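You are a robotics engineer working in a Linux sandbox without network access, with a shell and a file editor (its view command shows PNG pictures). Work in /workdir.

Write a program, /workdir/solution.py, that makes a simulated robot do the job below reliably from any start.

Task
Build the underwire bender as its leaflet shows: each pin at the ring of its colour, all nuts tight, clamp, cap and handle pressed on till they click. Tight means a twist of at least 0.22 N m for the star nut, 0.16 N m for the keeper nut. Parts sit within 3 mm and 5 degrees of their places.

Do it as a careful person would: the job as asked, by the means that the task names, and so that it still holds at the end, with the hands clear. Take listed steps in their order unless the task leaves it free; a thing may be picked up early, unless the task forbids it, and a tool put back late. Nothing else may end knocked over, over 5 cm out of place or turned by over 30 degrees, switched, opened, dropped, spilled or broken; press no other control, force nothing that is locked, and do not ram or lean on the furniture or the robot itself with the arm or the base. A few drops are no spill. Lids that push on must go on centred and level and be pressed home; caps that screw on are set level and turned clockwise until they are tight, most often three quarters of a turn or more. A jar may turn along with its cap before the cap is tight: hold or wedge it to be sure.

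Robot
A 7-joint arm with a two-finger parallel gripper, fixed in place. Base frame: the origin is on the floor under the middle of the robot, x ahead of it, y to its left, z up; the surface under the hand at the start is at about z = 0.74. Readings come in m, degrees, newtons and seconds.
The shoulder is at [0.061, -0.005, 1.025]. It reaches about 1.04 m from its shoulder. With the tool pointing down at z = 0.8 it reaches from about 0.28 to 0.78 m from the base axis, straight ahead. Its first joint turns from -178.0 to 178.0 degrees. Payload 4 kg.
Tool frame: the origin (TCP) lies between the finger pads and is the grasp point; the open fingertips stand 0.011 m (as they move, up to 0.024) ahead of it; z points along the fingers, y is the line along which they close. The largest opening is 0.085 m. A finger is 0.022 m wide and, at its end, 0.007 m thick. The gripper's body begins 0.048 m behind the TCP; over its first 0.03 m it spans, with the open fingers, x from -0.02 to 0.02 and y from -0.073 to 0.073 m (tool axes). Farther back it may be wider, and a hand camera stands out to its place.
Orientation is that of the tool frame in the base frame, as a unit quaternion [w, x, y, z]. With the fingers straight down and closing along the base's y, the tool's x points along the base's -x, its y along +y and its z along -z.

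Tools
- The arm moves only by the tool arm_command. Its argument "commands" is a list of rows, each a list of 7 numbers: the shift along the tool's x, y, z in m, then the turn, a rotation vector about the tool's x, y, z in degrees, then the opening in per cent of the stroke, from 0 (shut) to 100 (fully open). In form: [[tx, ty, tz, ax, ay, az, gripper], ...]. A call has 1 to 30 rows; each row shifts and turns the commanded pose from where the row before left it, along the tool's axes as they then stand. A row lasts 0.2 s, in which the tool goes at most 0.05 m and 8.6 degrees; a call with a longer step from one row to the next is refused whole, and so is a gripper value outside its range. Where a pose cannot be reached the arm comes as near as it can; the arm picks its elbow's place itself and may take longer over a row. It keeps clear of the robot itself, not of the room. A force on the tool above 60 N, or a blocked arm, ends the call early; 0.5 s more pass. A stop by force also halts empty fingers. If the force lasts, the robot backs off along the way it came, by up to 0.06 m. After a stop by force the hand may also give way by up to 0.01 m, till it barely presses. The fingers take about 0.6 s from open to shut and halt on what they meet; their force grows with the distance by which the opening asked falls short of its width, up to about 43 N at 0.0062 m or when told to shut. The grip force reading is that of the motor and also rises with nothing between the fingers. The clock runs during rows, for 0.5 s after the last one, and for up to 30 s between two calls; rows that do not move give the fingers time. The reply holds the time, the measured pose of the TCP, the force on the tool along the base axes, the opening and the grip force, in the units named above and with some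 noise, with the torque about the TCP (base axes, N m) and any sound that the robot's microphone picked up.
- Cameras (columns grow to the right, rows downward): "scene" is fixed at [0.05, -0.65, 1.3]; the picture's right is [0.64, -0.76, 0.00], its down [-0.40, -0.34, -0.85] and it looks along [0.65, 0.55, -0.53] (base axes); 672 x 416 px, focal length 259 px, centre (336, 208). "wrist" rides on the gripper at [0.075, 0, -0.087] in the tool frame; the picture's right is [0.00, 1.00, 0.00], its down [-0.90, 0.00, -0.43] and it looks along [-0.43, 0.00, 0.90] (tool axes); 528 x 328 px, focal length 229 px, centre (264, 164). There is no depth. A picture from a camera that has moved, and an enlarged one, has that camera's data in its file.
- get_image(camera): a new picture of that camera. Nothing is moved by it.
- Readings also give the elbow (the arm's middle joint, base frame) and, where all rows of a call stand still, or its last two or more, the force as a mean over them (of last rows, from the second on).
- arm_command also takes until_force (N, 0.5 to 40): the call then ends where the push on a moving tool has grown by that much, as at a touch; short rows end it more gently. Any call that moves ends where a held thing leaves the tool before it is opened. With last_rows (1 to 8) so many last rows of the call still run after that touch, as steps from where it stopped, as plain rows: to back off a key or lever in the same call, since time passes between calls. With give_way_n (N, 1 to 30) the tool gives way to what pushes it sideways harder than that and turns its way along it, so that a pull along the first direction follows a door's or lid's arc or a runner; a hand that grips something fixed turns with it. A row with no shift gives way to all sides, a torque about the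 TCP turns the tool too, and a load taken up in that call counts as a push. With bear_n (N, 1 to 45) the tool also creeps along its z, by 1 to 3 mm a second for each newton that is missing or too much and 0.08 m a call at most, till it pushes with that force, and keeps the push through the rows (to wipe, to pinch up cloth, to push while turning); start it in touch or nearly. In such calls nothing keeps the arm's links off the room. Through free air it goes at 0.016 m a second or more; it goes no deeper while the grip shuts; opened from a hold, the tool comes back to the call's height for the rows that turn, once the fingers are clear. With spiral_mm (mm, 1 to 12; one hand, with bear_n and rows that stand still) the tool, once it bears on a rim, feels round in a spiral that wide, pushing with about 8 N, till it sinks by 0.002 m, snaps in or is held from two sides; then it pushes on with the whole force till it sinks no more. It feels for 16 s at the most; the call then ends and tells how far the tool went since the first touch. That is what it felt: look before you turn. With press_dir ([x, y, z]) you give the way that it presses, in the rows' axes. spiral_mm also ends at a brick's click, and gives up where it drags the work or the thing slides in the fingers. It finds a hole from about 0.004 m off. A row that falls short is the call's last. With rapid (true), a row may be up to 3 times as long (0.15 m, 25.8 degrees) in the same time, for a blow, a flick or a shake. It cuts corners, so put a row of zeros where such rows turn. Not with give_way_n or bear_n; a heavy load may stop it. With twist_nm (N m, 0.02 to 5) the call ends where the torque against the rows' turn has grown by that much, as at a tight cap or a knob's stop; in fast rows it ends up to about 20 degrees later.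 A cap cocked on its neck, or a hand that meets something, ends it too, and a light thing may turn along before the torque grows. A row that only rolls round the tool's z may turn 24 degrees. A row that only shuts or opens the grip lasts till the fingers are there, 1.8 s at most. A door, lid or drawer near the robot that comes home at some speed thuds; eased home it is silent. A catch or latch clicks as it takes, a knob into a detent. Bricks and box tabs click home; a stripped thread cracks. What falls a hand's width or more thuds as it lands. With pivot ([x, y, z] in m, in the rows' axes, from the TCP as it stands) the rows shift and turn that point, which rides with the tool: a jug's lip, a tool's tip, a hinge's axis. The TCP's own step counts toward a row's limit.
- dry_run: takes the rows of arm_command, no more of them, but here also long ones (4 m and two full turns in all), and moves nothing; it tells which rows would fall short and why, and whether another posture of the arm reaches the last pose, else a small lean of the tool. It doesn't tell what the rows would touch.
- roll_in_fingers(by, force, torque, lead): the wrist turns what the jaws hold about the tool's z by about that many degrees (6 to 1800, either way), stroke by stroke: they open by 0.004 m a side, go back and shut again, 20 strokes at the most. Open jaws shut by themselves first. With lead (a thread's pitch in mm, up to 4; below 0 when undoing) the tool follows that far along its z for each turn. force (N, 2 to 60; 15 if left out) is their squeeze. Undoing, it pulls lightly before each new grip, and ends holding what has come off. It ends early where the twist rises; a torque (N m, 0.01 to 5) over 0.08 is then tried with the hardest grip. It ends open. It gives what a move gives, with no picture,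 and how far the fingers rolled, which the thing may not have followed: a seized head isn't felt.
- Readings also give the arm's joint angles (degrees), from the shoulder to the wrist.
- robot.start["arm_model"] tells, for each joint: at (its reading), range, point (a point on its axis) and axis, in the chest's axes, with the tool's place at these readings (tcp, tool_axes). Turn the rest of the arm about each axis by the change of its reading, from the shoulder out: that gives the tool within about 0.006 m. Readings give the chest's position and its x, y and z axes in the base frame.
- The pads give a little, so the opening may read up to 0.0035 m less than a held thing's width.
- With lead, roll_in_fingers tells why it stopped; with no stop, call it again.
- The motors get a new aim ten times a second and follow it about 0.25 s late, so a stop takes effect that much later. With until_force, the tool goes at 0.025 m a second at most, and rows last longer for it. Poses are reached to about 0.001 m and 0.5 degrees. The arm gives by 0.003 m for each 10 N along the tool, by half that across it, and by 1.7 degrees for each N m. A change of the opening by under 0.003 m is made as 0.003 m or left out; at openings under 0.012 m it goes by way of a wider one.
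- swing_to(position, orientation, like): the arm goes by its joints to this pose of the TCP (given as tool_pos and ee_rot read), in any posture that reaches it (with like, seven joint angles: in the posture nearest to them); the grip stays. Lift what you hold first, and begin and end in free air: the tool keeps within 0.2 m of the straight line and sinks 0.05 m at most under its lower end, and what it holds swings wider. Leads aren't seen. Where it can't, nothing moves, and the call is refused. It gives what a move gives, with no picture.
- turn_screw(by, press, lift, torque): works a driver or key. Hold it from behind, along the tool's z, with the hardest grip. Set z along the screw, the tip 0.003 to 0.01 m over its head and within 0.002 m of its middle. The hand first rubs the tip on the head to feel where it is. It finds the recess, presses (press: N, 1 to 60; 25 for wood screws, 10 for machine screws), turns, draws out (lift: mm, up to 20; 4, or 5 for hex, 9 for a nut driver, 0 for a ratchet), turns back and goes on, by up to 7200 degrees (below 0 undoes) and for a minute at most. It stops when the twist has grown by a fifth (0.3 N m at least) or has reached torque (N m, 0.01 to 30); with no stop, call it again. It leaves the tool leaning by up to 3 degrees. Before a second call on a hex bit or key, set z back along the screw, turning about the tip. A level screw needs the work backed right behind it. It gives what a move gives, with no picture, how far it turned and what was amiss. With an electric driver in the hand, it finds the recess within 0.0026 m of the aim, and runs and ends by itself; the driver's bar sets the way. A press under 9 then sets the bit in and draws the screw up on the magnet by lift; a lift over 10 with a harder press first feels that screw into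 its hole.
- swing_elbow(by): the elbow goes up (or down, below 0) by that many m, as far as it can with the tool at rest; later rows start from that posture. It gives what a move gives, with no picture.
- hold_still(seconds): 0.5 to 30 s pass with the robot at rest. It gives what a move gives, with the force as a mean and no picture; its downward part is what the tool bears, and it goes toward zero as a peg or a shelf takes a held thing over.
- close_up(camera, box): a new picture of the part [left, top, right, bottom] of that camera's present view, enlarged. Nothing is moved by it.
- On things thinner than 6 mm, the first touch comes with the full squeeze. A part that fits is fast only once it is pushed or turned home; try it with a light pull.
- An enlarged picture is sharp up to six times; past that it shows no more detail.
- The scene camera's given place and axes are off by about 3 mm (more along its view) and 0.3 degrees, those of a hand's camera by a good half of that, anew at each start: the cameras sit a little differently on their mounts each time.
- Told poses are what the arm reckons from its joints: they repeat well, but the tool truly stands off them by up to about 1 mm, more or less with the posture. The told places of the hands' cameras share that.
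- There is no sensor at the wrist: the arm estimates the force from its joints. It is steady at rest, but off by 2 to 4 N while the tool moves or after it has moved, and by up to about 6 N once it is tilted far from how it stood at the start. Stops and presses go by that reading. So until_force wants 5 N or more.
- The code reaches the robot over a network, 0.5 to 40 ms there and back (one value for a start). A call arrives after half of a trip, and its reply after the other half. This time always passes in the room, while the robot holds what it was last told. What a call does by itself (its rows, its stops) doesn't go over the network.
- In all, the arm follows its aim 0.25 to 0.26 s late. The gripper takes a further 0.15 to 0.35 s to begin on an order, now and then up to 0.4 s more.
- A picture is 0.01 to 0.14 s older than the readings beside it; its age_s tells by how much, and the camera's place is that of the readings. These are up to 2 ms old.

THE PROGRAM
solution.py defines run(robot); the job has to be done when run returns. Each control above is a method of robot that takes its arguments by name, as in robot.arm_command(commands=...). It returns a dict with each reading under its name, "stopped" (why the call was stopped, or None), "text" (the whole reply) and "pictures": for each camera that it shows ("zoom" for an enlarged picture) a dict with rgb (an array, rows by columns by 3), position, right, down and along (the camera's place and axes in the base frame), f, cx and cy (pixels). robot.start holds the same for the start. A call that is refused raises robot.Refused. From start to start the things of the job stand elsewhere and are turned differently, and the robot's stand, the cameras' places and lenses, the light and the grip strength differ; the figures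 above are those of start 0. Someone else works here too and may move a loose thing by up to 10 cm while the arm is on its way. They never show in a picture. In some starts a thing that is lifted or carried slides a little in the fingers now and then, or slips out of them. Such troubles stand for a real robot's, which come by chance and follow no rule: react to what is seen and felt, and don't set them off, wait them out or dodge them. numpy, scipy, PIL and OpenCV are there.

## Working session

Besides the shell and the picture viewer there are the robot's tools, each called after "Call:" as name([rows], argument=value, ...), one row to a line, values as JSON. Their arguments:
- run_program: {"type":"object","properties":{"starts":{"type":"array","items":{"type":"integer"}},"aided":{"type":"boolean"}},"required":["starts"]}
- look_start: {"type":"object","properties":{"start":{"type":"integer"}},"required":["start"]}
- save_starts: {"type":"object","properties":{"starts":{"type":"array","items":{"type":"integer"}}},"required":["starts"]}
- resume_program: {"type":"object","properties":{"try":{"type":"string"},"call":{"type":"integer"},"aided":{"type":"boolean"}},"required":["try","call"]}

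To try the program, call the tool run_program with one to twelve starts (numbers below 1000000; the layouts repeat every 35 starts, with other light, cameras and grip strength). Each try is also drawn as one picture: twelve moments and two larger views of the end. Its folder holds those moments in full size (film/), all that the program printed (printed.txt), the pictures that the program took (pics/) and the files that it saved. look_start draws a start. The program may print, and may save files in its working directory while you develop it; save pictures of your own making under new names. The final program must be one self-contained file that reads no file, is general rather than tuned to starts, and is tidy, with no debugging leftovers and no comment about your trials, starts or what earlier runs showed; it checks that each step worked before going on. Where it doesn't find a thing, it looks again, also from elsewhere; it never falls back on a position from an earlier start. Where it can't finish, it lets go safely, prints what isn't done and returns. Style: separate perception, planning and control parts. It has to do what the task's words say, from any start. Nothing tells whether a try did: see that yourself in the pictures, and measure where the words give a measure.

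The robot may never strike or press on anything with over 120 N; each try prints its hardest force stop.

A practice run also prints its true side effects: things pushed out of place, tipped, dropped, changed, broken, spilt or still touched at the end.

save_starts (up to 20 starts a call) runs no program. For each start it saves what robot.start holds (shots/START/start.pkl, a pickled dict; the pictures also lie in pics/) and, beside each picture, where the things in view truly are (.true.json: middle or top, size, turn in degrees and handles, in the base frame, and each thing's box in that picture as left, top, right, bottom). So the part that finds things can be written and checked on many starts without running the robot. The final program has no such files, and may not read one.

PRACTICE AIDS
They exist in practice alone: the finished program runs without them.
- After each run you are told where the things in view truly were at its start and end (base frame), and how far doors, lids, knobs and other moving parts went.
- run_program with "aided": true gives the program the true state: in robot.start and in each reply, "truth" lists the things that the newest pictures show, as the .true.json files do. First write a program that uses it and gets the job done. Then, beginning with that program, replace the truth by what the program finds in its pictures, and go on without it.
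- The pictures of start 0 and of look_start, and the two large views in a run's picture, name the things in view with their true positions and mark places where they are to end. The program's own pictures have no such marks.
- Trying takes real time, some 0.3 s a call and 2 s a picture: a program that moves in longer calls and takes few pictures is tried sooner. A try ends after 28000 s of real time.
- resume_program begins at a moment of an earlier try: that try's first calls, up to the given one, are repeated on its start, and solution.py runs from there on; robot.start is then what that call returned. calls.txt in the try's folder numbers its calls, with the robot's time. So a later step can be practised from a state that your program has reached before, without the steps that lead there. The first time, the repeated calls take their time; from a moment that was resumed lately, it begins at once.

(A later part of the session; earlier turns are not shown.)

```bash
cd /workdir && cat src/a_head.py src/b_kit.py
```

```text
"""Builds the underwire bender from its kit, in the order of its leaflet.

Sections: geometry, models of the kit, perception, planning, control, the job.
Lengths are in metres (the kit's drawings in millimetres), angles in degrees.
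"""
import contextlib
import itertools
from dataclasses import dataclass, field
from functools import cached_property, partial

import cv2
import numpy as np
from scipy import ndimage
from scipy.spatial import cKDTree
from scipy.spatial.transform import Rotation

MM = 1e-3
UP = np.array([0.0, 0.0, 1.0])


class Trouble(Exception):
    """A step did not work; it may be tried again."""


MISHAPS = (Trouble, ArithmeticError, LookupError, TypeError, ValueError, cv2.error)     # odd pictures may upset a fit


# ======================================================================== geometry

def turn(axis, degrees):
    """Rotation matrix about a unit axis, given as a vector or as 'x', 'y' or 'z'."""
    if isinstance(axis, str):
        axis = np.eye(3)["xyz".index(axis)]
    return cv2.Rodrigues(np.radians(degrees) * np.asarray(axis, float))[0]


def frame(position=(0.0, 0.0, 0.0), rotation=None):
    pose = np.eye(4)
    pose[:3, 3] = position
    if rotation is not None:
        pose[:3, :3] = rotation
    return pose


def flat(x, y, z, yaw=0.0):
    return frame((x, y, z), turn("z", yaw))


def inverse(pose):
    return frame(-pose[:3, :3].T @ pose[:3, 3], pose[:3, :3].T)


def carry(pose, points):
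    return np.asarray(points) @ pose[:3, :3].T + pose[:3, 3]


def shifted(pose, shift):
    return frame(pose[:3, 3] + shift, pose[:3, :3])


def nudged(pose, step, pivot):
    """The pose shifted by step[:3] and turned by the vector step[3:] (radians) about a point."""
    rotation = cv2.Rodrigues(np.asarray(step[3:], float))[0]
    return frame(pivot + rotation @ (pose[:3, 3] - pivot) + step[:3], rotation @ pose[:3, :3])


def yaw_of(pose):
    return np.degrees(np.arctan2(pose[1, 0], pose[0, 0]))


def lean_of(pose):
    return np.degrees(np.arccos(np.clip(pose[2, 2], -1.0, 1.0)))


def wrapped(degrees):
    return (degrees + 180.0) % 360.0 - 180.0


def heading(vector):
    return np.degrees(np.arctan2(vector[1], vector[0]))


def unit(vectors):
    return vectors / (np.linalg.norm(vectors, axis=-1, keepdims=True) + 1e-12)


def gap_between(a, b):
    """Distance and angle between two poses."""
    angle = Rotation.from_matrix(a[:3, :3].T @ b[:3, :3]).magnitude()
    return np.linalg.norm(a[:3, 3] - b[:3, 3]), np.degrees(angle)


def arc(x, y, radius, start=0.0, end=360.0, count=48):
    angles = np.radians(np.linspace(start, end, count + 1))
    return np.stack([x + radius * np.cos(angles), y + radius * np.sin(angles)], 1)


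def rounded_hull(centres, radius):
    points = np.vstack([arc(x, y, radius) for x, y in centres]).astype(np.float32)
    hull = cv2.convexHull(points)[:, 0].astype(float)
    return np.vstack([hull, hull[:1]])


def inset(outline, point):
    """How far inside a level outline a point lies."""
    return cv2.pointPolygonTest(outline[:, :2].astype(np.float32), (float(point[0]), float(point[1])), True)


def along(line, z, step):
    """Evenly spaced points and tangents on a level polyline."""
    lengths = np.linalg.norm(np.diff(line, axis=0), axis=1)
    run = np.concatenate([[0.0], np.cumsum(lengths)])
    count = max(int(run[-1] / step), 12)
    at = (np.arange(count) + 0.5) * run[-1] / count
    piece = np.searchsorted(run, at) - 1
    tangents = unit(np.diff(line, axis=0))[piece]
    points = line[piece] + tangents * (at - run[piece])[:, None]
    return np.column_stack([points, np.full(count, z)]), np.column_stack([tangents, np.zeros(count)])


class Turned:
    """A solid of revolution about an upright axis; profiles are (radius, height) in mm, bottom up."""

    def __init__(self, outer, bore=None, at=(0.0, 0.0), rims=None):
        self.outer = np.array(outer, float) * MM
        self.bore = None if bore is None else np.array(bore, float) * MM
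        self.at = np.array(at, float) * MM
        self.rims = np.array(list(outer) + list(bore or []) if rims is None else rims, float) * MM
        reach = self.outer[:, 0].max()
        self.box = np.array([[*(self.at - reach), self.outer[0, 1]], [*(self.at + reach), self.outer[-1, 1]]])

    def contains(self, points, skin):
        radius = np.hypot(points[..., 0] - self.at[0], points[..., 1] - self.at[1])
        z = points[..., 2]
        inside = (z > self.outer[0, 1] + skin) & (z < self.outer[-1, 1] - skin)
        inside &= radius < np.interp(z, self.outer[:, 1], self.outer[:, 0]) - skin
        if self.bore is not None:
            inside &= radius > np.interp(z, self.bore[:, 1], self.bore[:, 0], left=-1.0, right=-1.0) + skin
        return inside

    def edges(self, eye, step):
        found = [along(arc(*self.at, radius), z, step) for radius, z in self.rims]
        found += [self._horizon(index, eye, step) for index, corner in enumerate(self.outer)
                  if not (self.rims == corner).all(1).any()]
        toward = eye[:2] - self.at
        bearing = np.arctan2(toward[1], toward[0])
        for (r0, z0), (r1, z1) in zip(self.outer[:-1], self.outer[1:]):
            if z1 - z0 < 2.0 * MM:
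                continue
            slope = (r1 - r0) / (z1 - z0)
            cosine = (r0 + slope * (eye[2] - z0)) / (np.linalg.norm(toward) + 1e-9)
            if abs(cosine) > 0.95:
                continue
            count = max(int((z1 - z0) / step), 1)
            z = z0 + (np.arange(count) + 0.5) / count * (z1 - z0)
            for side in (-1.0, 1.0):
                angle = bearing + side * np.arccos(cosine)
                out = np.array([np.cos(angle), np.sin(angle)])
                points = np.column_stack([self.at + np.outer(r0 + slope * (z - z0), out), z])
                found.append((points, np.tile(unit(np.append(slope * out, 1.0)), (count, 1))))
        return found

    def _horizon(self, index, eye, step):
        """The stretches of a smooth corner's ring that are on the outline, between a face that shows and one that doesn't."""
        radius, z = self.outer[index]
        points, tangents = along(arc(*self.at, radius), z, step)
        sight = np.column_stack([((eye[:2] - points[:, :2]) * (points[:, :2] - self.at)).sum(1) / radius, eye[2] - points[:, 2]])
        profile = np.vstack([self.outer[0] * (0.0, 1.0), self.outer, self.outer[-1] * (0.0, 1.0)])
        below, above = (sight @ (rise, -run) > 0.0 for run, rise in np.diff(profile, axis=0)[index:index + 2])
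        return points[below != above], tangents[below != above]


class Slab:
    """A flat solid: a closed outline with holes (closed lines) between two heights, in mm."""

    def __init__(self, outline, low, high, holes=(), marks=()):
        self.lines = [np.array(line, float) * MM for line in (outline, *holes)]
        self.marks = [np.array(line, float) * MM for line in marks]
        self.low, self.high = low * MM, high * MM
        self.box = np.array([[*self.lines[0].min(0), self.low], [*self.lines[0].max(0), self.high]])
        self.grain = max(0.1 * MM, np.ptp(self.box, axis=0).max() / 1500.0)
        self.corner = self.box[0, :2] - 2 * self.grain

    @cached_property
    def depth(self):
        size = np.ceil((self.box[1, :2] - self.corner) / self.grain).astype(int) + 3
        mask = np.zeros(size[::-1], np.uint8)
        for index, line in enumerate(self.lines):
            cv2.fillPoly(mask, [np.round((line - self.corner) / self.grain).astype(np.int32)], int(index == 0))
        return (cv2.distanceTransform(mask, cv2.DIST_L2, 3) - 1.0) * self.grain

    def contains(self, points, skin):
        cell = np.round((points[..., :2] - self.corner) / self.grain).astype(int)
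        depth = self.depth[np.clip(cell[..., 1], 0, self.depth.shape[0] - 1),
                           np.clip(cell[..., 0], 0, self.depth.shape[1] - 1)]
        return (depth > skin) & (points[..., 2] > self.low + skin) & (points[..., 2] < self.high - skin)

    def edges(self, eye, step):
        found = [along(line, z, step) for line in self.lines for z in (self.low, self.high)]
        return found + [along(line, self.high, step) for line in self.marks]


class Shape:
    """A rigid thing made of solids, in its own frame (z up, origin under its axis)."""

    def __init__(self, *solids):
        self.solids = solids
        corners = np.vstack([solid.box for solid in solids])
        self.box = np.array([corners.min(0), corners.max(0)])
        self.middle = self.box.mean(0)
        self.size = self.box[1] - self.box[0]
        self.is_round = all(isinstance(solid, Turned) for solid in solids)

    @cached_property
    def surface(self):
        """Points on the surface: 2 mm apart, or more on large solids."""
        found = []
        for solid in self.solids:
            step = max(2.0 * MM, np.ptp(solid.box, axis=0).max() / 80.0)
            axes = [np.linspace(low + 0.2 * MM, high - 0.2 * MM, int((high - low) / step) + 2) for low, high in solid.box.T]
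            grid = np.stack(np.meshgrid(*axes, indexing="ij"), -1)
            inside = solid.contains(grid, 0.0)
            found.append(grid[inside & ~ndimage.binary_erosion(inside)])
        return np.vstack(found)

    @cached_property
    def spots(self):
        """A few hundred points scattered over the bulkiest solid, which bears the thing's colour."""
        bulk = max(self.solids, key=lambda solid: np.ptp(solid.box, axis=0).prod())
        return np.random.default_rng(0).permutation(self.surface[bulk.contains(self.surface, 0.0)])[:300]

    def contains(self, points, skin):
        return np.any([solid.contains(points, skin) for solid in self.solids], axis=0)

    def blocks(self, points, eye, skin=0.12 * MM):
        """Which of the points this shape hides from the eye."""
        hidden = np.zeros(len(points), bool)
        rays = eye - points
        rays = np.where(np.abs(rays) < 1e-9, 1e-9, rays)
        for solid in self.solids:
            ends = (solid.box[:, None] - points) / rays
            near, far = np.maximum(ends.min(0).max(1), 0.0), np.minimum(ends.max(0).min(1), 1.0)
            crossing = np.flatnonzero((near < far) & ~hidden)
            if len(crossing):
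                share = near[crossing, None] + np.outer((far - near)[crossing], np.linspace(0.0, 1.0, 40) ** 1.5)
                probes = points[crossing, None] + share[..., None] * rays[crossing, None]
                hidden[crossing] = solid.contains(probes, skin).any(1)
        return hidden

    def edges(self, eye, step):
        """Points and tangents of the edges and outlines that show from the eye."""
        found = [piece for solid in self.solids for piece in solid.edges(eye, step)]
        points, tangents = np.vstack([p for p, _ in found]), np.vstack([t for _, t in found])
        shown = ~self.blocks(points, eye)
        return points[shown], tangents[shown]


# ======================================================================== the kit and the hand

def closed(*pieces):
    line = np.vstack(pieces)
    return np.vstack([line, line[:1]])


def rectangle(x0, x1, y0, y1):
    return closed([(x1, y1), (x0, y1), (x0, y0), (x1, y0)])


def block(x0, x1, y0, y1, z0, z1):
    return Slab(rectangle(x0, x1, y0, y1), z0, z1)


def peg(radius, low, high, at=(0.0, 0.0)):
    return Turned([(radius, low), (radius, high - 1.5), (radius - 1.0, high)], at=at,
                  rims=[(radius, low), (radius - 1.0, high)])


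# The base plate's frame: origin on its top at the centre post, x toward the lock hole, y toward the leaflet.
PLATE_THICKNESS = 16.0 * MM
STOP_HOLES = [(78.0 * np.cos(a), 78.0 * np.sin(a)) for a in np.radians([45.0, 70.0, 95.0, 120.0, 145.0])]
LOCK_HOLE = (97.0, 0.0)
STUDS = [(-124.0, -39.0), (-74.0, -39.0), (-99.0, -65.0)]
ROLLER_PEG, HANDLE_PEG, CLAMP_PEG = (63.0, 0.0), (131.0, 0.0), (-6.0, -36.0)
RING_RADIUS = 11.0
SQUARE_HOLE = rectangle(-6.8, 6.8, -6.8, 6.8)
KEEPER_HOLES = [(25.0, 0.0), (-25.0, 0.0), (0.0, -26.0)]

PLATE = Shape(
    Slab(rounded_hull([(104, 88), (-134, 88), (-134, -76), (104, -76)], 8.0), -16.0, 0.0,
         marks=[arc(*hole, 3.9) for hole in (*STOP_HOLES, LOCK_HOLE)] + [arc(*LOCK_HOLE, RING_RADIUS)]),
    Turned([(7.7, 0.0), (7.7, 8.0)], at=(72.3, 0.0)),
    Turned([(9.7, 0.0), (9.7, 18.0)]), block(-6.5, 6.5, -6.5, 6.5, 18.0, 36.6), peg(5.0, 36.6, 50.0),
    *[Turned([(8.0, 0.0), (8.0, 17.0)], at=stud) for stud in STUDS],
    *[peg(4.0, 17.0, top, stud) for stud, top in zip(STUDS, (47.0, 47.0, 41.0))])

ROLLER = Shape(Turned([(11.4, 0.0), (12.0, 0.6), (12.0, 13.4), (11.4, 14.0)], [(5.1, 0.0), (4.3, 0.8), (4.3, 13.2), (5.1, 14.0)],
                      rims=[(11.4, 0.0), (12.0, 7.0), (11.4, 14.0), (5.1, 0.0), (4.3, 0.8), (4.3, 13.2), (5.1, 14.0)]))
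STOP_PIN = Shape(Turned([(3.5, 0.0), (3.5, 11.0)]), Turned([(8.0, 11.0), (8.0, 33.8), (6.8, 35.0)], rims=[(8.0, 11.0), (6.8, 35.0)]))
SHAPES = {
    "base plate": PLATE,
    "thrust washer": Shape(Turned([(18.4, 0.0), (19.0, 0.6), (19.0, 7.4), (18.4, 8.0)],
                                  [(11.1, 0.0), (10.3, 0.8), (10.3, 7.2), (11.1, 8.0)])),
    "bending arm": Shape(
        Slab(closed(arc(0.0, 0.0, 19.0, 43.2, 316.8), arc(131.5, 0.0, 13.0, -90.0, 90.0, 12)), 0.0, 9.0,
             [arc(0.0, 0.0, 10.3), arc(*LOCK_HOLE, 4.2)]),
        peg(4.0, 9.0, 33.5, ROLLER_PEG), peg(5.0, 9.0, 31.0, HANDLE_PEG)),
    "black lock pin": Shape(Turned([(2.9, 0.0), (3.9, 1.2), (3.9, 29.0)], rims=[(2.9, 0.0)]),
                            Turned([(8.0, 29.0), (8.0, 51.8), (6.8, 53.0)], rims=[(8.0, 29.0), (6.8, 53.0)])),
    "wire former": Shape(
        Slab(closed(arc(0.0, 0.0, 50.0, -122.0, 122.0, 64)), 0.0, 10.0, [SQUARE_HOLE]),
        Slab(arc(0.0, 0.0, 16.0), 10.0, 22.0, [SQUARE_HOLE]), peg(3.0, 10.0, 21.0, CLAMP_PEG)),
    "star nut": Shape(Turned([(8.4, 0.0), (9.0, 0.6), (9.0, 8.0)], [(5.3, 0.0), (5.3, 8.0)]),
                      Turned([(16.3, 8.0), (16.3, 18.0)], [(5.3, 8.0), (5.3, 18.0)])),
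    "bending roller": ROLLER,
    "wire clamp": Shape(Turned([(8.8, 0.0), (9.0, 9.8), (9.0, 14.4), (7.5, 16.0)], [(3.7, 0.0), (3.0, 0.7), (3.0, 11.0)],
                               rims=[(8.8, 0.0), (9.0, 9.8), (9.0, 14.4), (7.5, 16.0), (3.7, 0.0), (3.0, 0.7)])),
    "arm handle": Shape(Turned([(10.8, 0.0), (10.8, 21.0), (12.4, 32.0), (12.9, 48.0), (10.9, 58.0), (5.2, 62.0)],
                               rims=[(10.8, 0.0), (10.8, 21.0)])),
    "roller cap": Shape(Turned([(7.4, 0.0), (8.0, 0.6), (8.0, 11.5), (6.5, 13.0)], [(4.9, 0.0), (4.1, 0.8), (4.1, 9.0)],
                               rims=[(7.4, 0.0), (8.0, 9.0), (6.5, 13.0), (4.1, 0.8)])),
    "guide roller": ROLLER,
    "keeper plate": Shape(Slab(rounded_hull(KEEPER_HOLES, 10.0), 0.0, 8.0, [arc(*hole, 4.3) for hole in KEEPER_HOLES])),
    "keeper nut": Shape(Turned([(7.4, 0.0), (8.0, 0.6), (8.0, 8.0)], [(4.9, 0.0), (4.3, 0.6), (4.3, 8.0)],
                               rims=[(7.4, 0.0), (8.0, 8.0), (4.7, 0.0)]),
                        Turned([(11.7, 8.0), (11.7, 17.3), (11.4, 18.0)], [(4.3, 8.0), (4.3, 17.5), (4.7, 18.0)],
                               rims=[(11.7, 8.0), (11.4, 18.0), (4.7, 18.0)])),
    "red stop pin": STOP_PIN,
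    "green stop pin": STOP_PIN,
    "pin rack": Shape(Slab(rectangle(-18.0, 18.0, -65.0, 65.0), 0.0, 34.0, marks=[arc(0.0, y, 3.9) for y in (-44, 0, 44)])),
    "leaflet": Shape(block(-210.0, 210.0, 0.0, 300.0, -7.0, 0.0)),
}
# Lettering and drawings: points on them and a radius round each, in mm.
PRINT = {"base plate": (np.mgrid[-22:59:2, -72:-71, 0:1].reshape(3, -1).T, 4.0),
         "wire former": (np.mgrid[-3:16:2, 32:33, 10:11].reshape(3, -1).T, 6.0),
         "leaflet": (np.mgrid[-205:206:5, 5:200:5, 0:1].reshape(3, -1).T, 5.0)}
LEAFLET_LEAN = 30.0
RACK_HEIGHT, SHANK_LENGTH = 34.0 * MM, 11.0 * MM
LEDGES = (8.0 * MM, PLATE_THICKNESS, 24.0 * MM, RACK_HEIGHT, 45.0 * MM, 56.0 * MM)    # where a fallen part may rest

# Colours against that of the bench: lightness, how far it may vary, redness, yellowness.
TINTS = {
    "leaflet": (1.0, 0.4, -0.017, -0.047), "pin rack": (0.76, 0.15, 0.067, 0.118),
    "bending arm": (0.82, 0.15, 0.053, 0.34), "wire former": (0.88, 0.14, -0.022, -0.057),
    "keeper plate": (0.73, 0.15, 0.124, -0.25), "star nut": (0.72, 0.14, -0.118, -0.345),
    "thrust washer": (0.72, 0.16, 0.079, 0.3), "roller cap": (0.75, 0.14, -0.265, -0.18),
    "red stop pin": (0.68, 0.14, 0.42, 0.16), "green stop pin": (0.68, 0.14, -0.235, -0.01),
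    "arm handle": (0.66, 0.14, 0.112, 0.12), "wire clamp": (0.72, 0.16, 0.079, 0.3),
    "black lock pin": (0.55, 0.12, -0.008, -0.025), "bending roller": (0.61, 0.11, -0.026, -0.063),
    "guide roller": (1.1, 0.18, -0.015, -0.046), "keeper nut": (0.92, 0.25, -0.02, -0.056),
}
TAPE_TINT = (0.9, 0.15, 0.051, 0.29)
MIRRORING = {"keeper nut": 0.3, "thrust washer": 0.1, "wire clamp": 0.1}
REVERSIBLE = ("thrust washer", "bending roller", "guide roller", "keeper plate")
TIPPED_LEANS = {"keeper nut": (64.0,), "star nut": (45.0,)}     # stepped parts may also rest on two rims
STOP_PINS = ("red stop pin", "green stop pin")
PINS = ("black lock pin", *STOP_PINS)
LOOK_ALIKES = ("bending roller", "guide roller", "keeper nut")


@dataclass(frozen=True)
class Pinch:
    """Two opposite faces of a part; lengths in mm."""
    point: tuple            # midway between them
    width: float
    depth: float            # how far the fingertips pass that point while the part stands upright
    across: tuple = None    # the line of closing; None on a round body
    cost: float = 0.0


PINCHES = {
    "thrust washer": [Pinch((0, 0, 4), 38.0, 2.5)],
    "bending arm": [Pinch((56, 0, 4.5), 26.0, 3.0, (0, 1, 0)), Pinch((*ROLLER_PEG, 20), 8.0, 9.5, cost=12.0)],
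    "black lock pin": [Pinch((0, 0, 42), 16.0, 8.0), Pinch((0, 0, 48), 16.0, 4.0, cost=5.0)],
    "wire former": [Pinch((0, 0, 16), 32.0, 4.5)],
    "star nut": [Pinch((0, 0, 13), 33.0, 6.5)],
    "bending roller": [Pinch((0, 0, 7), 24.0, 5.0)],
    "wire clamp": [Pinch((0, 0, 8), 18.0, 4.5)],
    "arm handle": [Pinch((0, 0, 39), 25.5, 13.0)],
    "roller cap": [Pinch((0, 0, 6.5), 16.0, 3.5)],
    "guide roller": [Pinch((0, 0, 7), 24.0, 5.0)],
    "keeper plate": [Pinch((0, -13, 4), 46.0, 2.5, (0, 1, 0)),
                     *[Pinch((side * 12.0, -12.5, 4), 56.0, 2.5, (side * 0.721, 0.693, 0), cost=6.0) for side in (-1, 1)]],
    "keeper nut": [Pinch((0, 0, 13), 23.5, 7.0)],
    **{name: [Pinch((0, 0, 25), 16.0, 9.0), Pinch((0, 0, 30), 16.0, 4.0, cost=5.0)] for name in STOP_PINS},
}


@dataclass(frozen=True)
class Step:
    """One part put in its place; lengths in mm."""
    name: str
    seat: tuple             # where the part's origin goes, in the frame of its carrier
    entry: float            # how far above the seat it first meets its peg or hole
    fit: str = "loose"      # or "press" or "screw"
    carrier: str = None     # the part that bears the seat; None for the base plate
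    through: str = None     # a part whose hole it passes on its way to the seat
    twist: float = 0.0      # N m, the least that counts as tight
    lead: float = 0.0       # of the thread


STEPS = [
    Step("thrust washer", (0, 0, 0), 50),
    Step("bending arm", (0, 0, 8), 42),
    Step("black lock pin", (*LOCK_HOLE, -11.5), 29, through="bending arm"),
    Step("wire former", (0, 0, 18), 32),
    Step("star nut", (0, 0, 40), 10, "screw", twist=0.22, lead=1.5),
    Step("bending roller", (*ROLLER_PEG, 9), 24.5, carrier="bending arm"),
    Step("wire clamp", (*CLAMP_PEG, 10), 11, "press", "wire former"),
    Step("arm handle", (*HANDLE_PEG, 9), 22, "press", "bending arm"),
    Step("roller cap", (*ROLLER_PEG, 24.5), 9, "press", "bending arm"),
    *[Step("guide roller", (*stud, 17), entry) for stud, entry in zip(STUDS, (30, 30, 24))],
    Step("keeper plate", (-99, -39, 31), 16),
    *[Step("keeper nut", (*stud, 39), 8, "screw", twist=0.16, lead=1.25) for stud in STUDS[:2]],
    *[Step(name, (0, 0, -11), 11) for name in STOP_PINS],       # measured from the ring of the pin's colour
]


@dataclass(eq=False)
class Part:
    name: str
    pose: np.ndarray = None         # None while it is held or lost
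    seated: bool = False
    doubtful: bool = False          # it may have tipped over or rolled
    last_seen: np.ndarray = None    # where to begin a search for it

    @property
    def shape(self):
        return SHAPES[self.name]

    @property
    def is_round(self):
        return self.shape.is_round

    @property
    def middle(self):
        return carry(self.pose, self.shape.middle)

    @property
    def points(self):
        return carry(self.pose, self.shape.surface)


BENCH_HEIGHT = 0.74
STROKE = 0.085
PAD_HALF_WIDTH = 0.011
CAMERA_TILT = 25.48
MOUNT = frame((0.075, 0.0, -0.087), turn("z", 90.0) @ turn("x", -CAMERA_TILT))


def fingertip(opening):
    """How far the fingertips stand ahead of the TCP; their linkage swings on an arc."""
    return np.sqrt(0.0575 ** 2 - (opening / 2.0 - 0.0057) ** 2) - 0.033


def finger_boxes(opening):
    """Pads, their carriers and their links as (x0, x1, y0, y1, z0, z1) in mm, in the tool frame."""
    half, tip = opening / 2.0 / MM, fingertip(opening) / MM
    one = [(-11.0, 11.0, half, half + 7.0, tip - 38.0, tip), (-8.0, 8.0, half + 6.0, half + 13.5, tip - 45.0, tip - 5.0),
           (-20.0, 20.0, half, half + 17.0, tip - 50.0, tip - 37.0), (-20.0, 20.0, half, half + 33.0, -48.0, tip - 43.0)]
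    return one + [(x0, x1, -y1, -y0, z0, z1) for x0, x1, y0, y1, z0, z1 in one]


BODY_BOXES = [(-20.0, 20.0, -73.0, 73.0, -80.0, -48.0), (-42.0, 42.0, -42.0, 42.0, -320.0, -72.0),
              (42.0, 100.0, -26.0, 26.0, -122.0, -72.0), (42.0, 92.0, -50.0, 50.0, -168.0, -122.0),
              (-62.0, -42.0, -22.0, 22.0, -118.0, -70.0)]
```

```bash
cd /workdir && cat src/e_plan.py src/f_grasp.py
```

```text
# ======================================================================== planning

def tool_rotation(azimuth, tilt=0.0, roll=0.0):
    """Fingers down with the camera toward the azimuth; a positive tilt leans the fingers that way."""
    return turn("z", azimuth) @ turn("y", -tilt) @ turn("x", 180.0 + roll)


def tool_angles(pose):
    azimuth, pitch, roll = Rotation.from_matrix(pose[:3, :3] @ turn("x", 180.0)).as_euler("ZYX", degrees=True)
    return np.array([azimuth, -pitch, roll])


class Reach:
    """The arm's kinematics in its elbow-up posture."""

    def __init__(self, start):
        chest = frame(start["chest position"], np.array(start["chest axes"]).T)
        points = carry(chest, start["arm_model"]["point"])
        self.shoulder = np.array([*points[0, :2], points[1, 2]])
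        self.upper, self.fore = np.linalg.norm(points[3] - points[1]), np.linalg.norm(points[5] - points[3])
        self.hand = np.linalg.norm(carry(chest, start["arm_model"]["tcp"]) - points[5])

    def bearing(self, point):
        return np.degrees(np.arctan2(point[1] - self.shoulder[1], point[0] - self.shoulder[0]))

    def radius(self, point):
        return np.linalg.norm(np.asarray(point)[..., :2] - self.shoulder[:2], axis=-1)

    def joints(self, poses):
        """Joint angles for an array of tool poses; the elbow's is negative where they are too far."""
        poses = np.asarray(poses)
        wrist = poses[:, :3, 3] - self.hand * poses[:, :3, 2] - self.shoulder
        span, a, b = np.linalg.norm(wrist, axis=1), self.upper, self.fore
        base = np.arctan2(wrist[:, 1], wrist[:, 0])
        elbow = np.arccos(np.clip((span ** 2 - a * a - b * b) / (2 * a * b), -1.0, 1.0))
        shoulder = np.arccos(wrist[:, 2] / span) - np.arctan2(b * np.sin(elbow), a + b * np.cos(elbow))
        forearm = Rotation.from_euler("ZY", np.column_stack([base, shoulder + elbow])).as_matrix()
        rest = forearm.transpose(0, 2, 1) @ poses[:, :3, :3] @ turn("z", 180.0)
        return np.degrees(np.column_stack([
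            base, shoulder, 0.0 * base, np.where(span < a + b, elbow, -1.0), -np.arctan2(rest[:, 1, 2], rest[:, 0, 2]),
            np.arccos(np.clip(rest[:, 2, 2], -1.0, 1.0)), -np.arctan2(rest[:, 2, 1], -rest[:, 2, 0])]))

    def slack(self, poses):
        """Degrees left to the nearest joint limit or singular posture."""
        q = self.joints(poses)
        return np.min([170.0 - np.abs(q[:, 0]), q[:, 1] - 6.0, q[:, 3] - 14.0, 141.0 - q[:, 3], 105.0 - np.abs(q[:, 4]),
                       q[:, 5] - 12.0, 114.0 - q[:, 5], 158.0 - np.abs(q[:, 6])], axis=0)

    def at_radius(self, point, radius):
        """The point moved toward or away from the arm's base."""
        return point + (radius - self.radius(point)) * unit((point - self.shoulder) * (1.0, 1.0, 0.0))

    def blend(self, start, goal):
        """Poses along a line that bows round the base; the wrist turns the way that stays inside its range."""
        ends = [tool_angles(pose) for pose in (start, goal)]
        for angles, pose in zip(ends, (start, goal)):
            bearing = self.bearing(pose[:3, 3])
            angles[0] = bearing + wrapped(angles[0] - bearing)
        way, least = goal[:3, 3] - start[:3, 3], min(self.radius(start[:3, 3]), self.radius(goal[:3, 3]), 0.42)
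        count = int(max(np.linalg.norm(way) / 0.02, np.linalg.norm(ends[1] - ends[0]) / 4.0)) + 1
        poses = []
        for share in np.arange(1, count + 1) / count:
            point = start[:3, 3] + share * way
            angles = ends[0] + share * (ends[1] - ends[0])
            poses.append(frame(self.at_radius(point, max(self.radius(point), least)), tool_rotation(*angles)))
        return poses


FINGER_GAP = 4.0 * MM
HOVER = 50.0 * MM
TILTS = (0, 10, -10, 20, -20, 30, -30, 35, -35, 40, -40, 45, -45, 50, 55)


def hand_boxes(*openings):
    """Rows of (low corner, high corner) in the tool frame."""
    boxes = np.array([box for opening in openings for box in finger_boxes(opening)] + BODY_BOXES) * MM
    return np.stack([boxes[:, 0::2], boxes[:, 1::2]], 1)


def opening_for(pinch):
    return min(pinch.width * MM + 2.0 * FINGER_GAP, STROKE)


def pinch_boxes(pinch):
    """The room that the hand needs to shut on a part or to let it go."""
    return hand_boxes(pinch.width * MM, opening_for(pinch))


def load_box(shape, hold):
    points = carry(hold, shape.surface)
    return np.array([[points.min(0), points.max(0)]])


def spans(tool, boxes):
    """Lowest and highest coordinates of each box in the base frame."""
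    middles, halves = carry(tool, boxes.mean(1)), (boxes[:, 1] - boxes[:, 0]) / 2.0 @ np.abs(tool[:3, :3]).T
    return middles - halves, middles + halves


def clearance(tool, boxes, points, limit, above=-np.inf):
    """Least distance, up to the limit, from the boxes to those points that stand above a height."""
    low, high = spans(tool, boxes)
    least, most = low.min(0) - limit, high.max(0) + limit
    points = points[points[:, 2] > max(least[2], above)]
    points = points[((points > least) & (points < most)).all(1)]
    local, found = carry(inverse(tool), points).astype(np.float32), limit
    for box, bottom in zip(boxes.astype(np.float32), low[:, 2]):
        near = local[points[:, 2] > bottom - limit]
        if len(near):
            gaps = np.maximum(np.maximum(box[0] - near, near - box[1]), 0.0)
            found = min(found, float(np.sqrt(np.einsum("ij,ij->i", gaps, gaps).min())))
    return found


def pinches_of(part, makeshift):
    """A part's pinches. A round one on its side can also be taken by its ends or, as a makeshift, askew."""
    shape, found = part.shape, list(PINCHES[part.name])
    if shape.is_round and abs(part.pose[2, 2]) < 0.6:
        found.append(Pinch(tuple(shape.middle / MM), shape.size[2] / MM, 0.0, (0, 0, 1), cost=15.0))
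        offsets = shape.edges(shape.middle + 10.0 * part.pose[2, :3], MM)[0] - shape.middle
        for azimuth in range(0, 180, 15) if makeshift else []:
            across, aside, _ = turn("z", azimuth).T @ part.pose[:3, :3]
            extent = offsets[np.abs(offsets @ aside) < PAD_HALF_WIDTH] @ across
            middle = shape.middle + (extent.min() + extent.max()) / 2.0 * across
            found.append(Pinch(tuple(middle / MM), np.ptp(extent) / MM, 0.0, tuple(across), cost=60.0))
    return found


def closing_lines(pinch, pose):
    """The directions, none of them steep, along which the jaws meet the faces squarely."""
    if pinch.across is None and abs(pose[2, 2]) > 0.96:
        return [turn("z", azimuth)[:, 1] for azimuth in range(0, 360, 10)]
    across = unit(np.cross(pose[:3, 2], UP)) if pinch.across is None else pose[:3, :3] @ pinch.across
    across = unit(across * (1.0, 1.0, abs(across[2]) > 0.15))
    return [across, -across] if abs(across[2]) < 0.6 else []


def pinch_poses(pinch, shape, pose, line, tilts, deepest=1.0):
    """The tool's poses for a pinch: the pads cover the faces and stay off whatever the part rests on."""
    point, tip, depth = carry(pose, np.array(pinch.point) * MM), fingertip(pinch.width * MM), pinch.depth * MM
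    ahead = unit(np.cross(line, UP))
    axes = np.column_stack([ahead, line, np.cross(ahead, line)])
    if pose[2, 2] < 0.96:
        depth = min(((point - carry(pose, shape.surface)) @ axes[:, 2]).max() - 1.5 * MM, 12.0 * MM)
    poses = []
    for tilt in tilts:
        rotation = tool_rotation(0.0, tilt)
        anchor = rotation @ (-PAD_HALF_WIDTH * np.clip(tilt / 50.0, -1.0, 1.0), 0.0, tip)
        lowest = rotation @ (-PAD_HALF_WIDTH * np.sign(tilt), 0.0, tip)
        poses.append(frame(point - axes @ (anchor[0], 0.0, min(depth, deepest) + lowest[2]), axes @ rotation))
    return poses


def settled(shape, pose, floor):
    """The pose that a part takes when it is let go nearly upright or nearly lying."""
    excess = np.radians(lean_of(pose) - 90.0 * round(lean_of(pose) / 90.0))
    pose = nudged(pose, np.array([0.0, 0.0, 0.0, *(excess * unit(np.cross(pose[:3, 2], UP)))]), carry(pose, shape.middle))
    return shifted(pose, (floor - carry(pose, shape.surface)[:, 2].min()) * UP)


def squared_up(hold, pinch):
    """A part's pose in the tool frame once the closing pads have centred and squared it."""
    point = carry(hold, np.array(pinch.point) * MM)
    if pinch.across is None:
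        axis = hold[:3, 2]
        step = np.cross(axis, unit(axis * (1.0, 0.0, 1.0)))
    else:
        across = unit(hold[:3, :3] @ pinch.across)
        step = np.cross(across, (0.0, np.sign(across[1]), 0.0))
    return nudged(hold, np.array([0.0, -point[1], 0.0, *step]), point)


@dataclass
class Move:
    """A way to take a part and to set it down."""
    pinch: Pinch
    pick: np.ndarray
    hold: np.ndarray
    place: np.ndarray
    cost: float
    placing: callable       # gives (cost, place) for a pinch and a hold

    @property
    def opening(self):
        return opening_for(self.pinch)


class Planner:
    """Chooses grasps, places and routes that the arm can reach and that keep the hand clear."""
    AMPLE, LEAST, ROUTE_GAP, CARRY_HEIGHT = 9.0 * MM, 1.5 * MM, 14.0 * MM, 26.0 * MM

    def __init__(self, reach, bench):
        self.reach, self.bench = reach, bench
        self.failures = []      # (part, tool pose) of grasps that did not work

    def posture_costs(self, tools, rise):
        """What each pose costs the arm, there and that much higher up."""
        tools = np.array(tools)
        raised = tools.copy()
        raised[:, 2, 3] += rise
        slack = np.minimum(self.reach.slack(tools), self.reach.slack(raised))
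        lean = np.degrees(np.arccos(np.clip(-tools[:, 2, 2], -1.0, 1.0)))
        wrist = self.reach.joints(tools)[:, 6]
        costs = (lean / 12.0) ** 2 + (wrist / 100.0) ** 2 + 0.02 * np.maximum(16.0 - slack, 0.0) ** 2
        return np.where(slack > 0.0, costs, np.inf)

    def crowding(self, tool, boxes, points):
        """What the hand's nearness to other things costs at a grasp."""
        bottoms = spans(tool, boxes)[0][:, 2]
        pads, body = bottoms[:-len(BODY_BOXES)].min(), bottoms[-len(BODY_BOXES):].min()
        gap = clearance(tool, boxes, points, self.AMPLE, min(pads, body - 2.0 * self.AMPLE))
        if pads < self.bench.z + 0.3 * MM or body < self.bench.z + 2.0 * self.AMPLE or gap < self.LEAST:
            return np.inf
        return 0.5 * ((self.AMPLE - gap) / MM) ** 2

    def cheapest(self, tools, costs, boxes, points):
        best = (np.inf, None)
        for index in np.argsort(costs):
            if costs[index] >= best[0]:
                break
            total = costs[index] + self.crowding(tools[index], boxes, points)
            if total < best[0]:
                best = (total, tools[index])
        return best

    def grasps(self, part, makeshift=False):
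        """(cost, pinch, tool pose) of the grasps within reach, the cheapest first; makeshifts may be off centre."""
        depths = [(0.0, 1.0)] + [(8.0, 3.5 * MM)] * bool(part.pose[2, 2] < 0.96)
        found = [(pinch.cost + cost, pinch, tool) for pinch in pinches_of(part, makeshift)
                 for line in closing_lines(pinch, part.pose) for cost, deepest in depths
                 for tool in pinch_poses(pinch, part.shape, part.pose, line, TILTS, deepest)]
        found += [(cost + 40.0, pinch, shifted(tool, aside * unit(np.cross(tool[:3, 1], UP)))) for cost, pinch, tool in found
                  if makeshift and tool[2, 2] < -0.9 for aside in (-6.0 * MM, 6.0 * MM)]
        if not found:
            return []
        tools = np.array([tool for _, _, tool in found])
        efforts = self.posture_costs(tools, HOVER)
        for failed in (tool for other, tool in self.failures if other is part):
            near = np.linalg.norm(tools[:, :3, 3] - failed[:3, 3], axis=1) < 10.0 * MM
            efforts += 40.0 * (near & (np.abs(tools[:, :3, 1] @ failed[:3, 1]) > np.cos(np.radians(12.0))))
        return sorted(((cost + effort, pinch, tool) for effort, (cost, pinch, tool) in zip(efforts, found) if effort < np.inf),
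                      key=lambda grasp: grasp[0])

    def seating(self, part, seat, rise, most_lean, pinch, hold):
        """(cost, tool pose) of the best way to bring a held part to its seat; where no lean is allowed, in line with the hand."""
        if most_lean == 0.0 and np.linalg.norm(hold[:2, 3]) > 1.8 * MM:
            return np.inf, None
        spins = range(0, 360, 10) if part.is_round else [0]
        tools = np.array([seat @ flat(0, 0, 0, spin) for spin in spins]) @ inverse(hold)
        costs = self.posture_costs(tools, rise)
        costs[(-tools[:, 2, 2] < np.cos(np.radians(most_lean + 0.5))) | (np.abs(tools[:, 2, 1]) > 0.1)] = np.inf
        return self.cheapest(tools, costs, pinch_boxes(pinch), self.bench.obstacles(part))

    def parking(self, part, berths, lean, pinch, hold):
        """(cost, tool pose) of the best way to leave a held part in one of the berths, upright (lean 0) or lying (90).

        A squat part may be let go a little askew and a little over the bench; it drops into place by itself.
        """
        shape, boxes, tools, costs = part.shape, pinch_boxes(pinch), [], []
        leeway = 0.4 * abs(np.degrees(np.arctan2(shape.size[0], shape.size[2])) - lean) if part.is_round else 3.0
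        excess = (np.degrees(np.arctan2(hold[0, 2], -hold[2, 2])) + 2.5) % 5.0 - 2.5
        for tilt in np.arange(min(TILTS), max(TILTS) + 1.0, 5.0) + excess:
            tool = frame(rotation=tool_rotation(0.0, tilt))
            tool = flat(0.0, 0.0, 0.0, -heading((tool @ hold)[:3, 2]) if lean else 0.0) @ tool
            askew, bottom = abs(lean_of(tool @ hold) - lean), carry(tool @ hold, shape.surface)[:, 2].min()
            drop = max(bottom + MM - spans(tool, boxes[:-len(BODY_BOXES)])[0][:, 2].min(), 0.0)
            if askew <= leeway and drop < 6.0 * MM:
                tool = shifted(tool, np.append(-carry(tool @ hold, shape.middle)[:2], drop - bottom))
                tools += [berth @ tool for _, berth in berths]
                costs += [cost + 15.0 * (askew / leeway) ** 2 + 0.5 * (drop / MM) ** 2 for cost, berth in berths]
        if not tools:
            return np.inf, None
        return self.cheapest(tools, costs + self.posture_costs(tools, HOVER), boxes, self.bench.obstacles(part))

    def move(self, part, placing, makeshift=False):
        """The cheapest way to take a part and to set it down, or None."""
        points, own = self.bench.obstacles(part), part.points
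        best, known = Move(None, None, None, None, np.inf, placing), {}
        for cost, pinch, tool in self.grasps(part, makeshift):
            if cost >= best.cost:
                break
            hold = squared_up(inverse(tool) @ part.pose, pinch)
            key = (pinch, *np.round(hold[:3, 2:] if part.is_round else hold[:3], 3).ravel())
            if cost + known.get(key, (0.0,))[0] >= best.cost:
                continue
            cost += self.crowding(tool, pinch_boxes(pinch), points)
            if cost < best.cost and clearance(tool, hand_boxes(opening_for(pinch)), own, MM) >= 0.8 * MM:
                known[key] = known.get(key) or placing(pinch, hold)
                if cost + known[key][0] < best.cost:
                    best = Move(pinch, tool, hold, known[key][1], cost + known[key][0], placing)
        return best if best.cost < np.inf else None

    def spots(self, part, near):
        """(cost, point) of a few free places on the bench where the arm works at ease."""
        grid = np.mgrid[-0.36:0.36:0.012, -0.24:0.12:0.012].reshape(2, -1).T
        points = carry(self.bench.origin, np.column_stack([grid, np.zeros(len(grid))]))
        inside = [inset(self.bench.top, point) for point in points]
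        planned = [carry(self.bench.seat(step), SHAPES[step.name].surface) for step in STEPS if step.carrier is None]
        room = cKDTree(np.vstack([self.bench.obstacles(part), *planned])[:, :2]).query(points[:, :2], distance_upper_bound=0.2)[0]
        room = np.minimum(np.minimum(room, inside), 0.2) - part.shape.size.max() / 2.0
        costs = (np.maximum(0.045 - room, 0.0) / 0.01) ** 2 + np.linalg.norm(points - near, axis=1) / 0.2
        costs += (np.maximum(np.abs(self.reach.radius(points) - 0.5) - 0.08, 0.0) / 0.02) ** 2
        costs[room < 0.012] = np.inf
        found = []
        while len(found) < 4 and costs.min() < np.inf:
            index = costs.argmin()
            found.append((costs[index], points[index]))
            costs[np.linalg.norm(points - points[index], axis=1) < 0.06] = np.inf
        return found

    def parkings(self, part, near, may_stand):
        """Ways to leave a part on a free place, the better first: upright, then lying ready to be stood up.

        A berth is a frame on the bench; the top end of a part that lies in it points along its x.
        """
        berths = [(cost, flat(*spot, yaw)) for cost, spot in self.spots(part, near) for yaw in range(0, 360, 10)]
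        if may_stand:
            yield partial(self.parking, part, berths, 0.0)
        if part.is_round:
            pinch, points, rest = PINCHES[part.name][0], self.bench.obstacles(part), attitudes(part.name, True)[1]
            tool, = pinch_poses(pinch, part.shape, rest, np.array([0.0, -1.0, 0.0]), [50.0])
            tools = [berth @ tool for _, berth in berths]
            efforts = [effort if effort == np.inf else effort + self.crowding(tool, pinch_boxes(pinch), points)
                       for effort, tool in zip(self.posture_costs(tools, HOVER), tools)]
            berths = [(cost + min(effort, 60.0), berth) for (cost, berth), effort in zip(berths, efforts)]
            yield partial(self.parking, part, berths, 90.0)

    def _ease(self, part, points):
        """The cost of the best grasp of a part among these obstacles."""
        best = np.inf
        for cost, pinch, tool in self.grasps(part):
            if cost >= best:
                break
            best = min(best, cost + self.crowding(tool, pinch_boxes(pinch), points))
        return best

    def neighbours(self, points, within):
        """(distance, part) of the loose parts of the kit that lie so near to some points, the nearest first."""
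        tree = cKDTree(points[:, :2])
        found = [(tree.query(part.points[:, :2], distance_upper_bound=within)[0].min(), part)
                 for part in self.bench.located() if part.name in PINCHES and not part.seated]
        return sorted((pair for pair in found if pair[0] < within), key=lambda pair: pair[0])

    def shut_in(self, step):
        """The loose parts that would be hard to get at once the step is done."""
        added = carry(self.bench.seat(step), SHAPES[step.name].surface)
        found = []
        for distance, part in self.neighbours(added, 0.07):
            points = self.bench.obstacles(part)
            if part.name != step.name and (distance < 4.0 * MM or self._ease(part, np.vstack([points, added]))
                                           > max(self._ease(part, points) + 6.0, 18.0)):
                found.append(part)
        return found

    def staging(self, part):
        """A move that leaves a part easier to take, or None; a pin is only stood on its tip if it stands already."""
        placings = self.parkings(part, part.middle, part.name not in PINS or lean_of(part.pose) < 10.0)
        return next(filter(None, (self.move(part, placing, makeshift=True) for placing in placings)), None)

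    def pressing(self, part):
        """A tool pose that sets the shut fingertips on top of a part, or None."""
        top = carry(part.pose, part.shape.box[1] * UP)
        rotations = [tool_rotation(azimuth, tilt) for azimuth in range(0, 360, 10) for tilt in (0, 10, -10, 20)]
        tools = [frame(top - fingertip(0.0) * rotation[:, 2], rotation) for rotation in rotations]
        return self.cheapest(tools, self.posture_costs(tools, HOVER), hand_boxes(0.0), self.bench.obstacles(part))[1]

    def viewpoints(self, spot, height, count):
        """Up to so many tool poses from which the camera looks at a spot from about that height, each from another side."""
        tools, costs = [], []
        for slant, swerve, drop in itertools.product(range(-35, 45, 5), range(-120, 121, 30), (0.0, 0.04, -0.04)):
            rotation = tool_rotation(yaw_of(self.bench.plate) + 90.0 + swerve, CAMERA_TILT + slant)
            along = rotation @ MOUNT[:3, 2]
            tools.append(frame(spot + along * (height - drop) / along[2] - rotation @ MOUNT[:3, 3], rotation))
            costs.append((slant / 15.0) ** 2 + (swerve / 30.0) ** 2 + abs(drop - 0.005) / 0.04)
        costs, sights = np.where(self.reach.slack(tools) > 8.0, costs, np.inf), np.array(tools)[:, :3, :3] @ MOUNT[:3, 2]
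        boxes, points, found = hand_boxes(STROKE), self.bench.obstacles(), []
        while len(found) < count and costs.min() < np.inf:
            index = costs.argmin()
            costs[index] = np.inf
            if clearance(tools[index], boxes, points, 0.025) >= 0.025 and spans(tools[index], boxes)[0][:, 2].min() > self.bench.z + 0.03:
                found.append(tools[index])
                costs += 60.0 * np.exp(-(np.linalg.norm(sights - sights[index], axis=1) / 0.3) ** 2)
        return found

    def _way_out(self, end, level, pull, upright):
        """Two poses: straight up toward a level as far as the arm goes, then on that level, drawn in and perhaps upright."""
        steps = [shifted(end, share * (level - end[2, 3]) * UP) for share in np.linspace(0.0, 1.0, 6)]
        slack = self.reach.slack(steps)
        above = steps[np.flatnonzero(slack >= min(slack[0], 0.0) - 2.0)[-1]]
        radius = self.reach.radius(end[:3, 3])
        point = self.reach.at_radius(steps[-1][:3, 3], max(radius - pull, min(radius + pull, 0.45)))
        return above, frame(point, tool_rotation(tool_angles(end)[0]) if upright else end[:3, :3])

    def route(self, start, goal, boxes, low=False):
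        """Waypoints up, across and down, as straight as keeps the hand and its load clear; a low route follows the ground."""
        points, least_slack = self.bench.obstacles(), min(0.0, self.reach.slack([start, goal]).min()) - 4.0
        hang = min(spans(frame(rotation=end[:3, :3]), boxes)[0][:, 2].min() for end in (start, goal))
        lowest = max(start[2, 3], goal[2, 3], self.bench.z + self.ROUTE_GAP - hang)
        ways = itertools.product((0.0, 0.015, 0.03, 0.05, 0.08, 0.12, 0.2), (0.0, 0.05, 0.1, 0.2), (False, True))
        for rise, pull, upright in sorted(ways, key=lambda way: way[0] + 0.7 * way[1] + 0.03 * way[2]):
            out, back = (self._way_out(end, lowest + rise, pull, upright) for end in (start, goal))
            corners = [*out, *back[::-1]]
            path = corners[:1] + [pose for a, b in zip(corners, corners[1:])
                                  if not np.allclose(a, b) for pose in self.reach.blend(a, b)]
            if self.reach.slack(path).min() > least_slack and self._is_clear(path, boxes, points):
                return [*(self._sagged([start, *path, goal], boxes, points) if low else path), goal]
        raise Trouble("there is no clear way for the hand")

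    def _sagged(self, path, boxes, points):
        """The path between its ends, lowered wherever there is room, so that a part which slips has not far to fall."""
        heights = np.array([tool[2, 3] for tool in path])
        for index, tool in enumerate(path[1:-1], 1):
            drops = np.arange(0.0, spans(tool, boxes)[0][:, 2].min() - self.bench.z - self.CARRY_HEIGHT, 8.0 * MM)[1:]
            lowered = (shifted(tool, -drop * UP) for drop in drops)
            for pose in itertools.takewhile(lambda pose: clearance(pose, boxes, points, self.ROUTE_GAP) >= self.ROUTE_GAP
                                            and self.reach.slack([pose])[0] > 0.0, lowered):
                heights[index] = pose[2, 3]
        run = np.cumsum([0.0] + [np.linalg.norm((b - a)[:2, 3]) + 0.001 * gap_between(a, b)[1] for a, b in zip(path, path[1:])])
        heights = (heights - np.maximum(np.abs(run[:, None] - run) - 0.015, 0.0)).max(1)
        return [shifted(tool, min(height - tool[2, 3], 0.0) * UP) for tool, height in zip(path[1:-1], heights[1:-1])]

    def _is_clear(self, path, boxes, points):
        """Whether a path keeps its distance; it may begin and end nearer to things than that."""
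        ends = [(end[:3, 3], clearance(end, boxes, points, self.ROUTE_GAP)) for end in (path[0], path[-1])]
        for tool in path:
            wanted = min(max(gap - MM, 3.0 * MM) + 0.1 * np.linalg.norm(tool[:3, 3] - place) for place, gap in ends)
            wanted = min(wanted, self.ROUTE_GAP)
            if clearance(tool, boxes, points, wanted) < wanted or spans(tool, boxes)[0][:, 2].min() < self.bench.z + 8.0 * MM:
                return False
        return True
```

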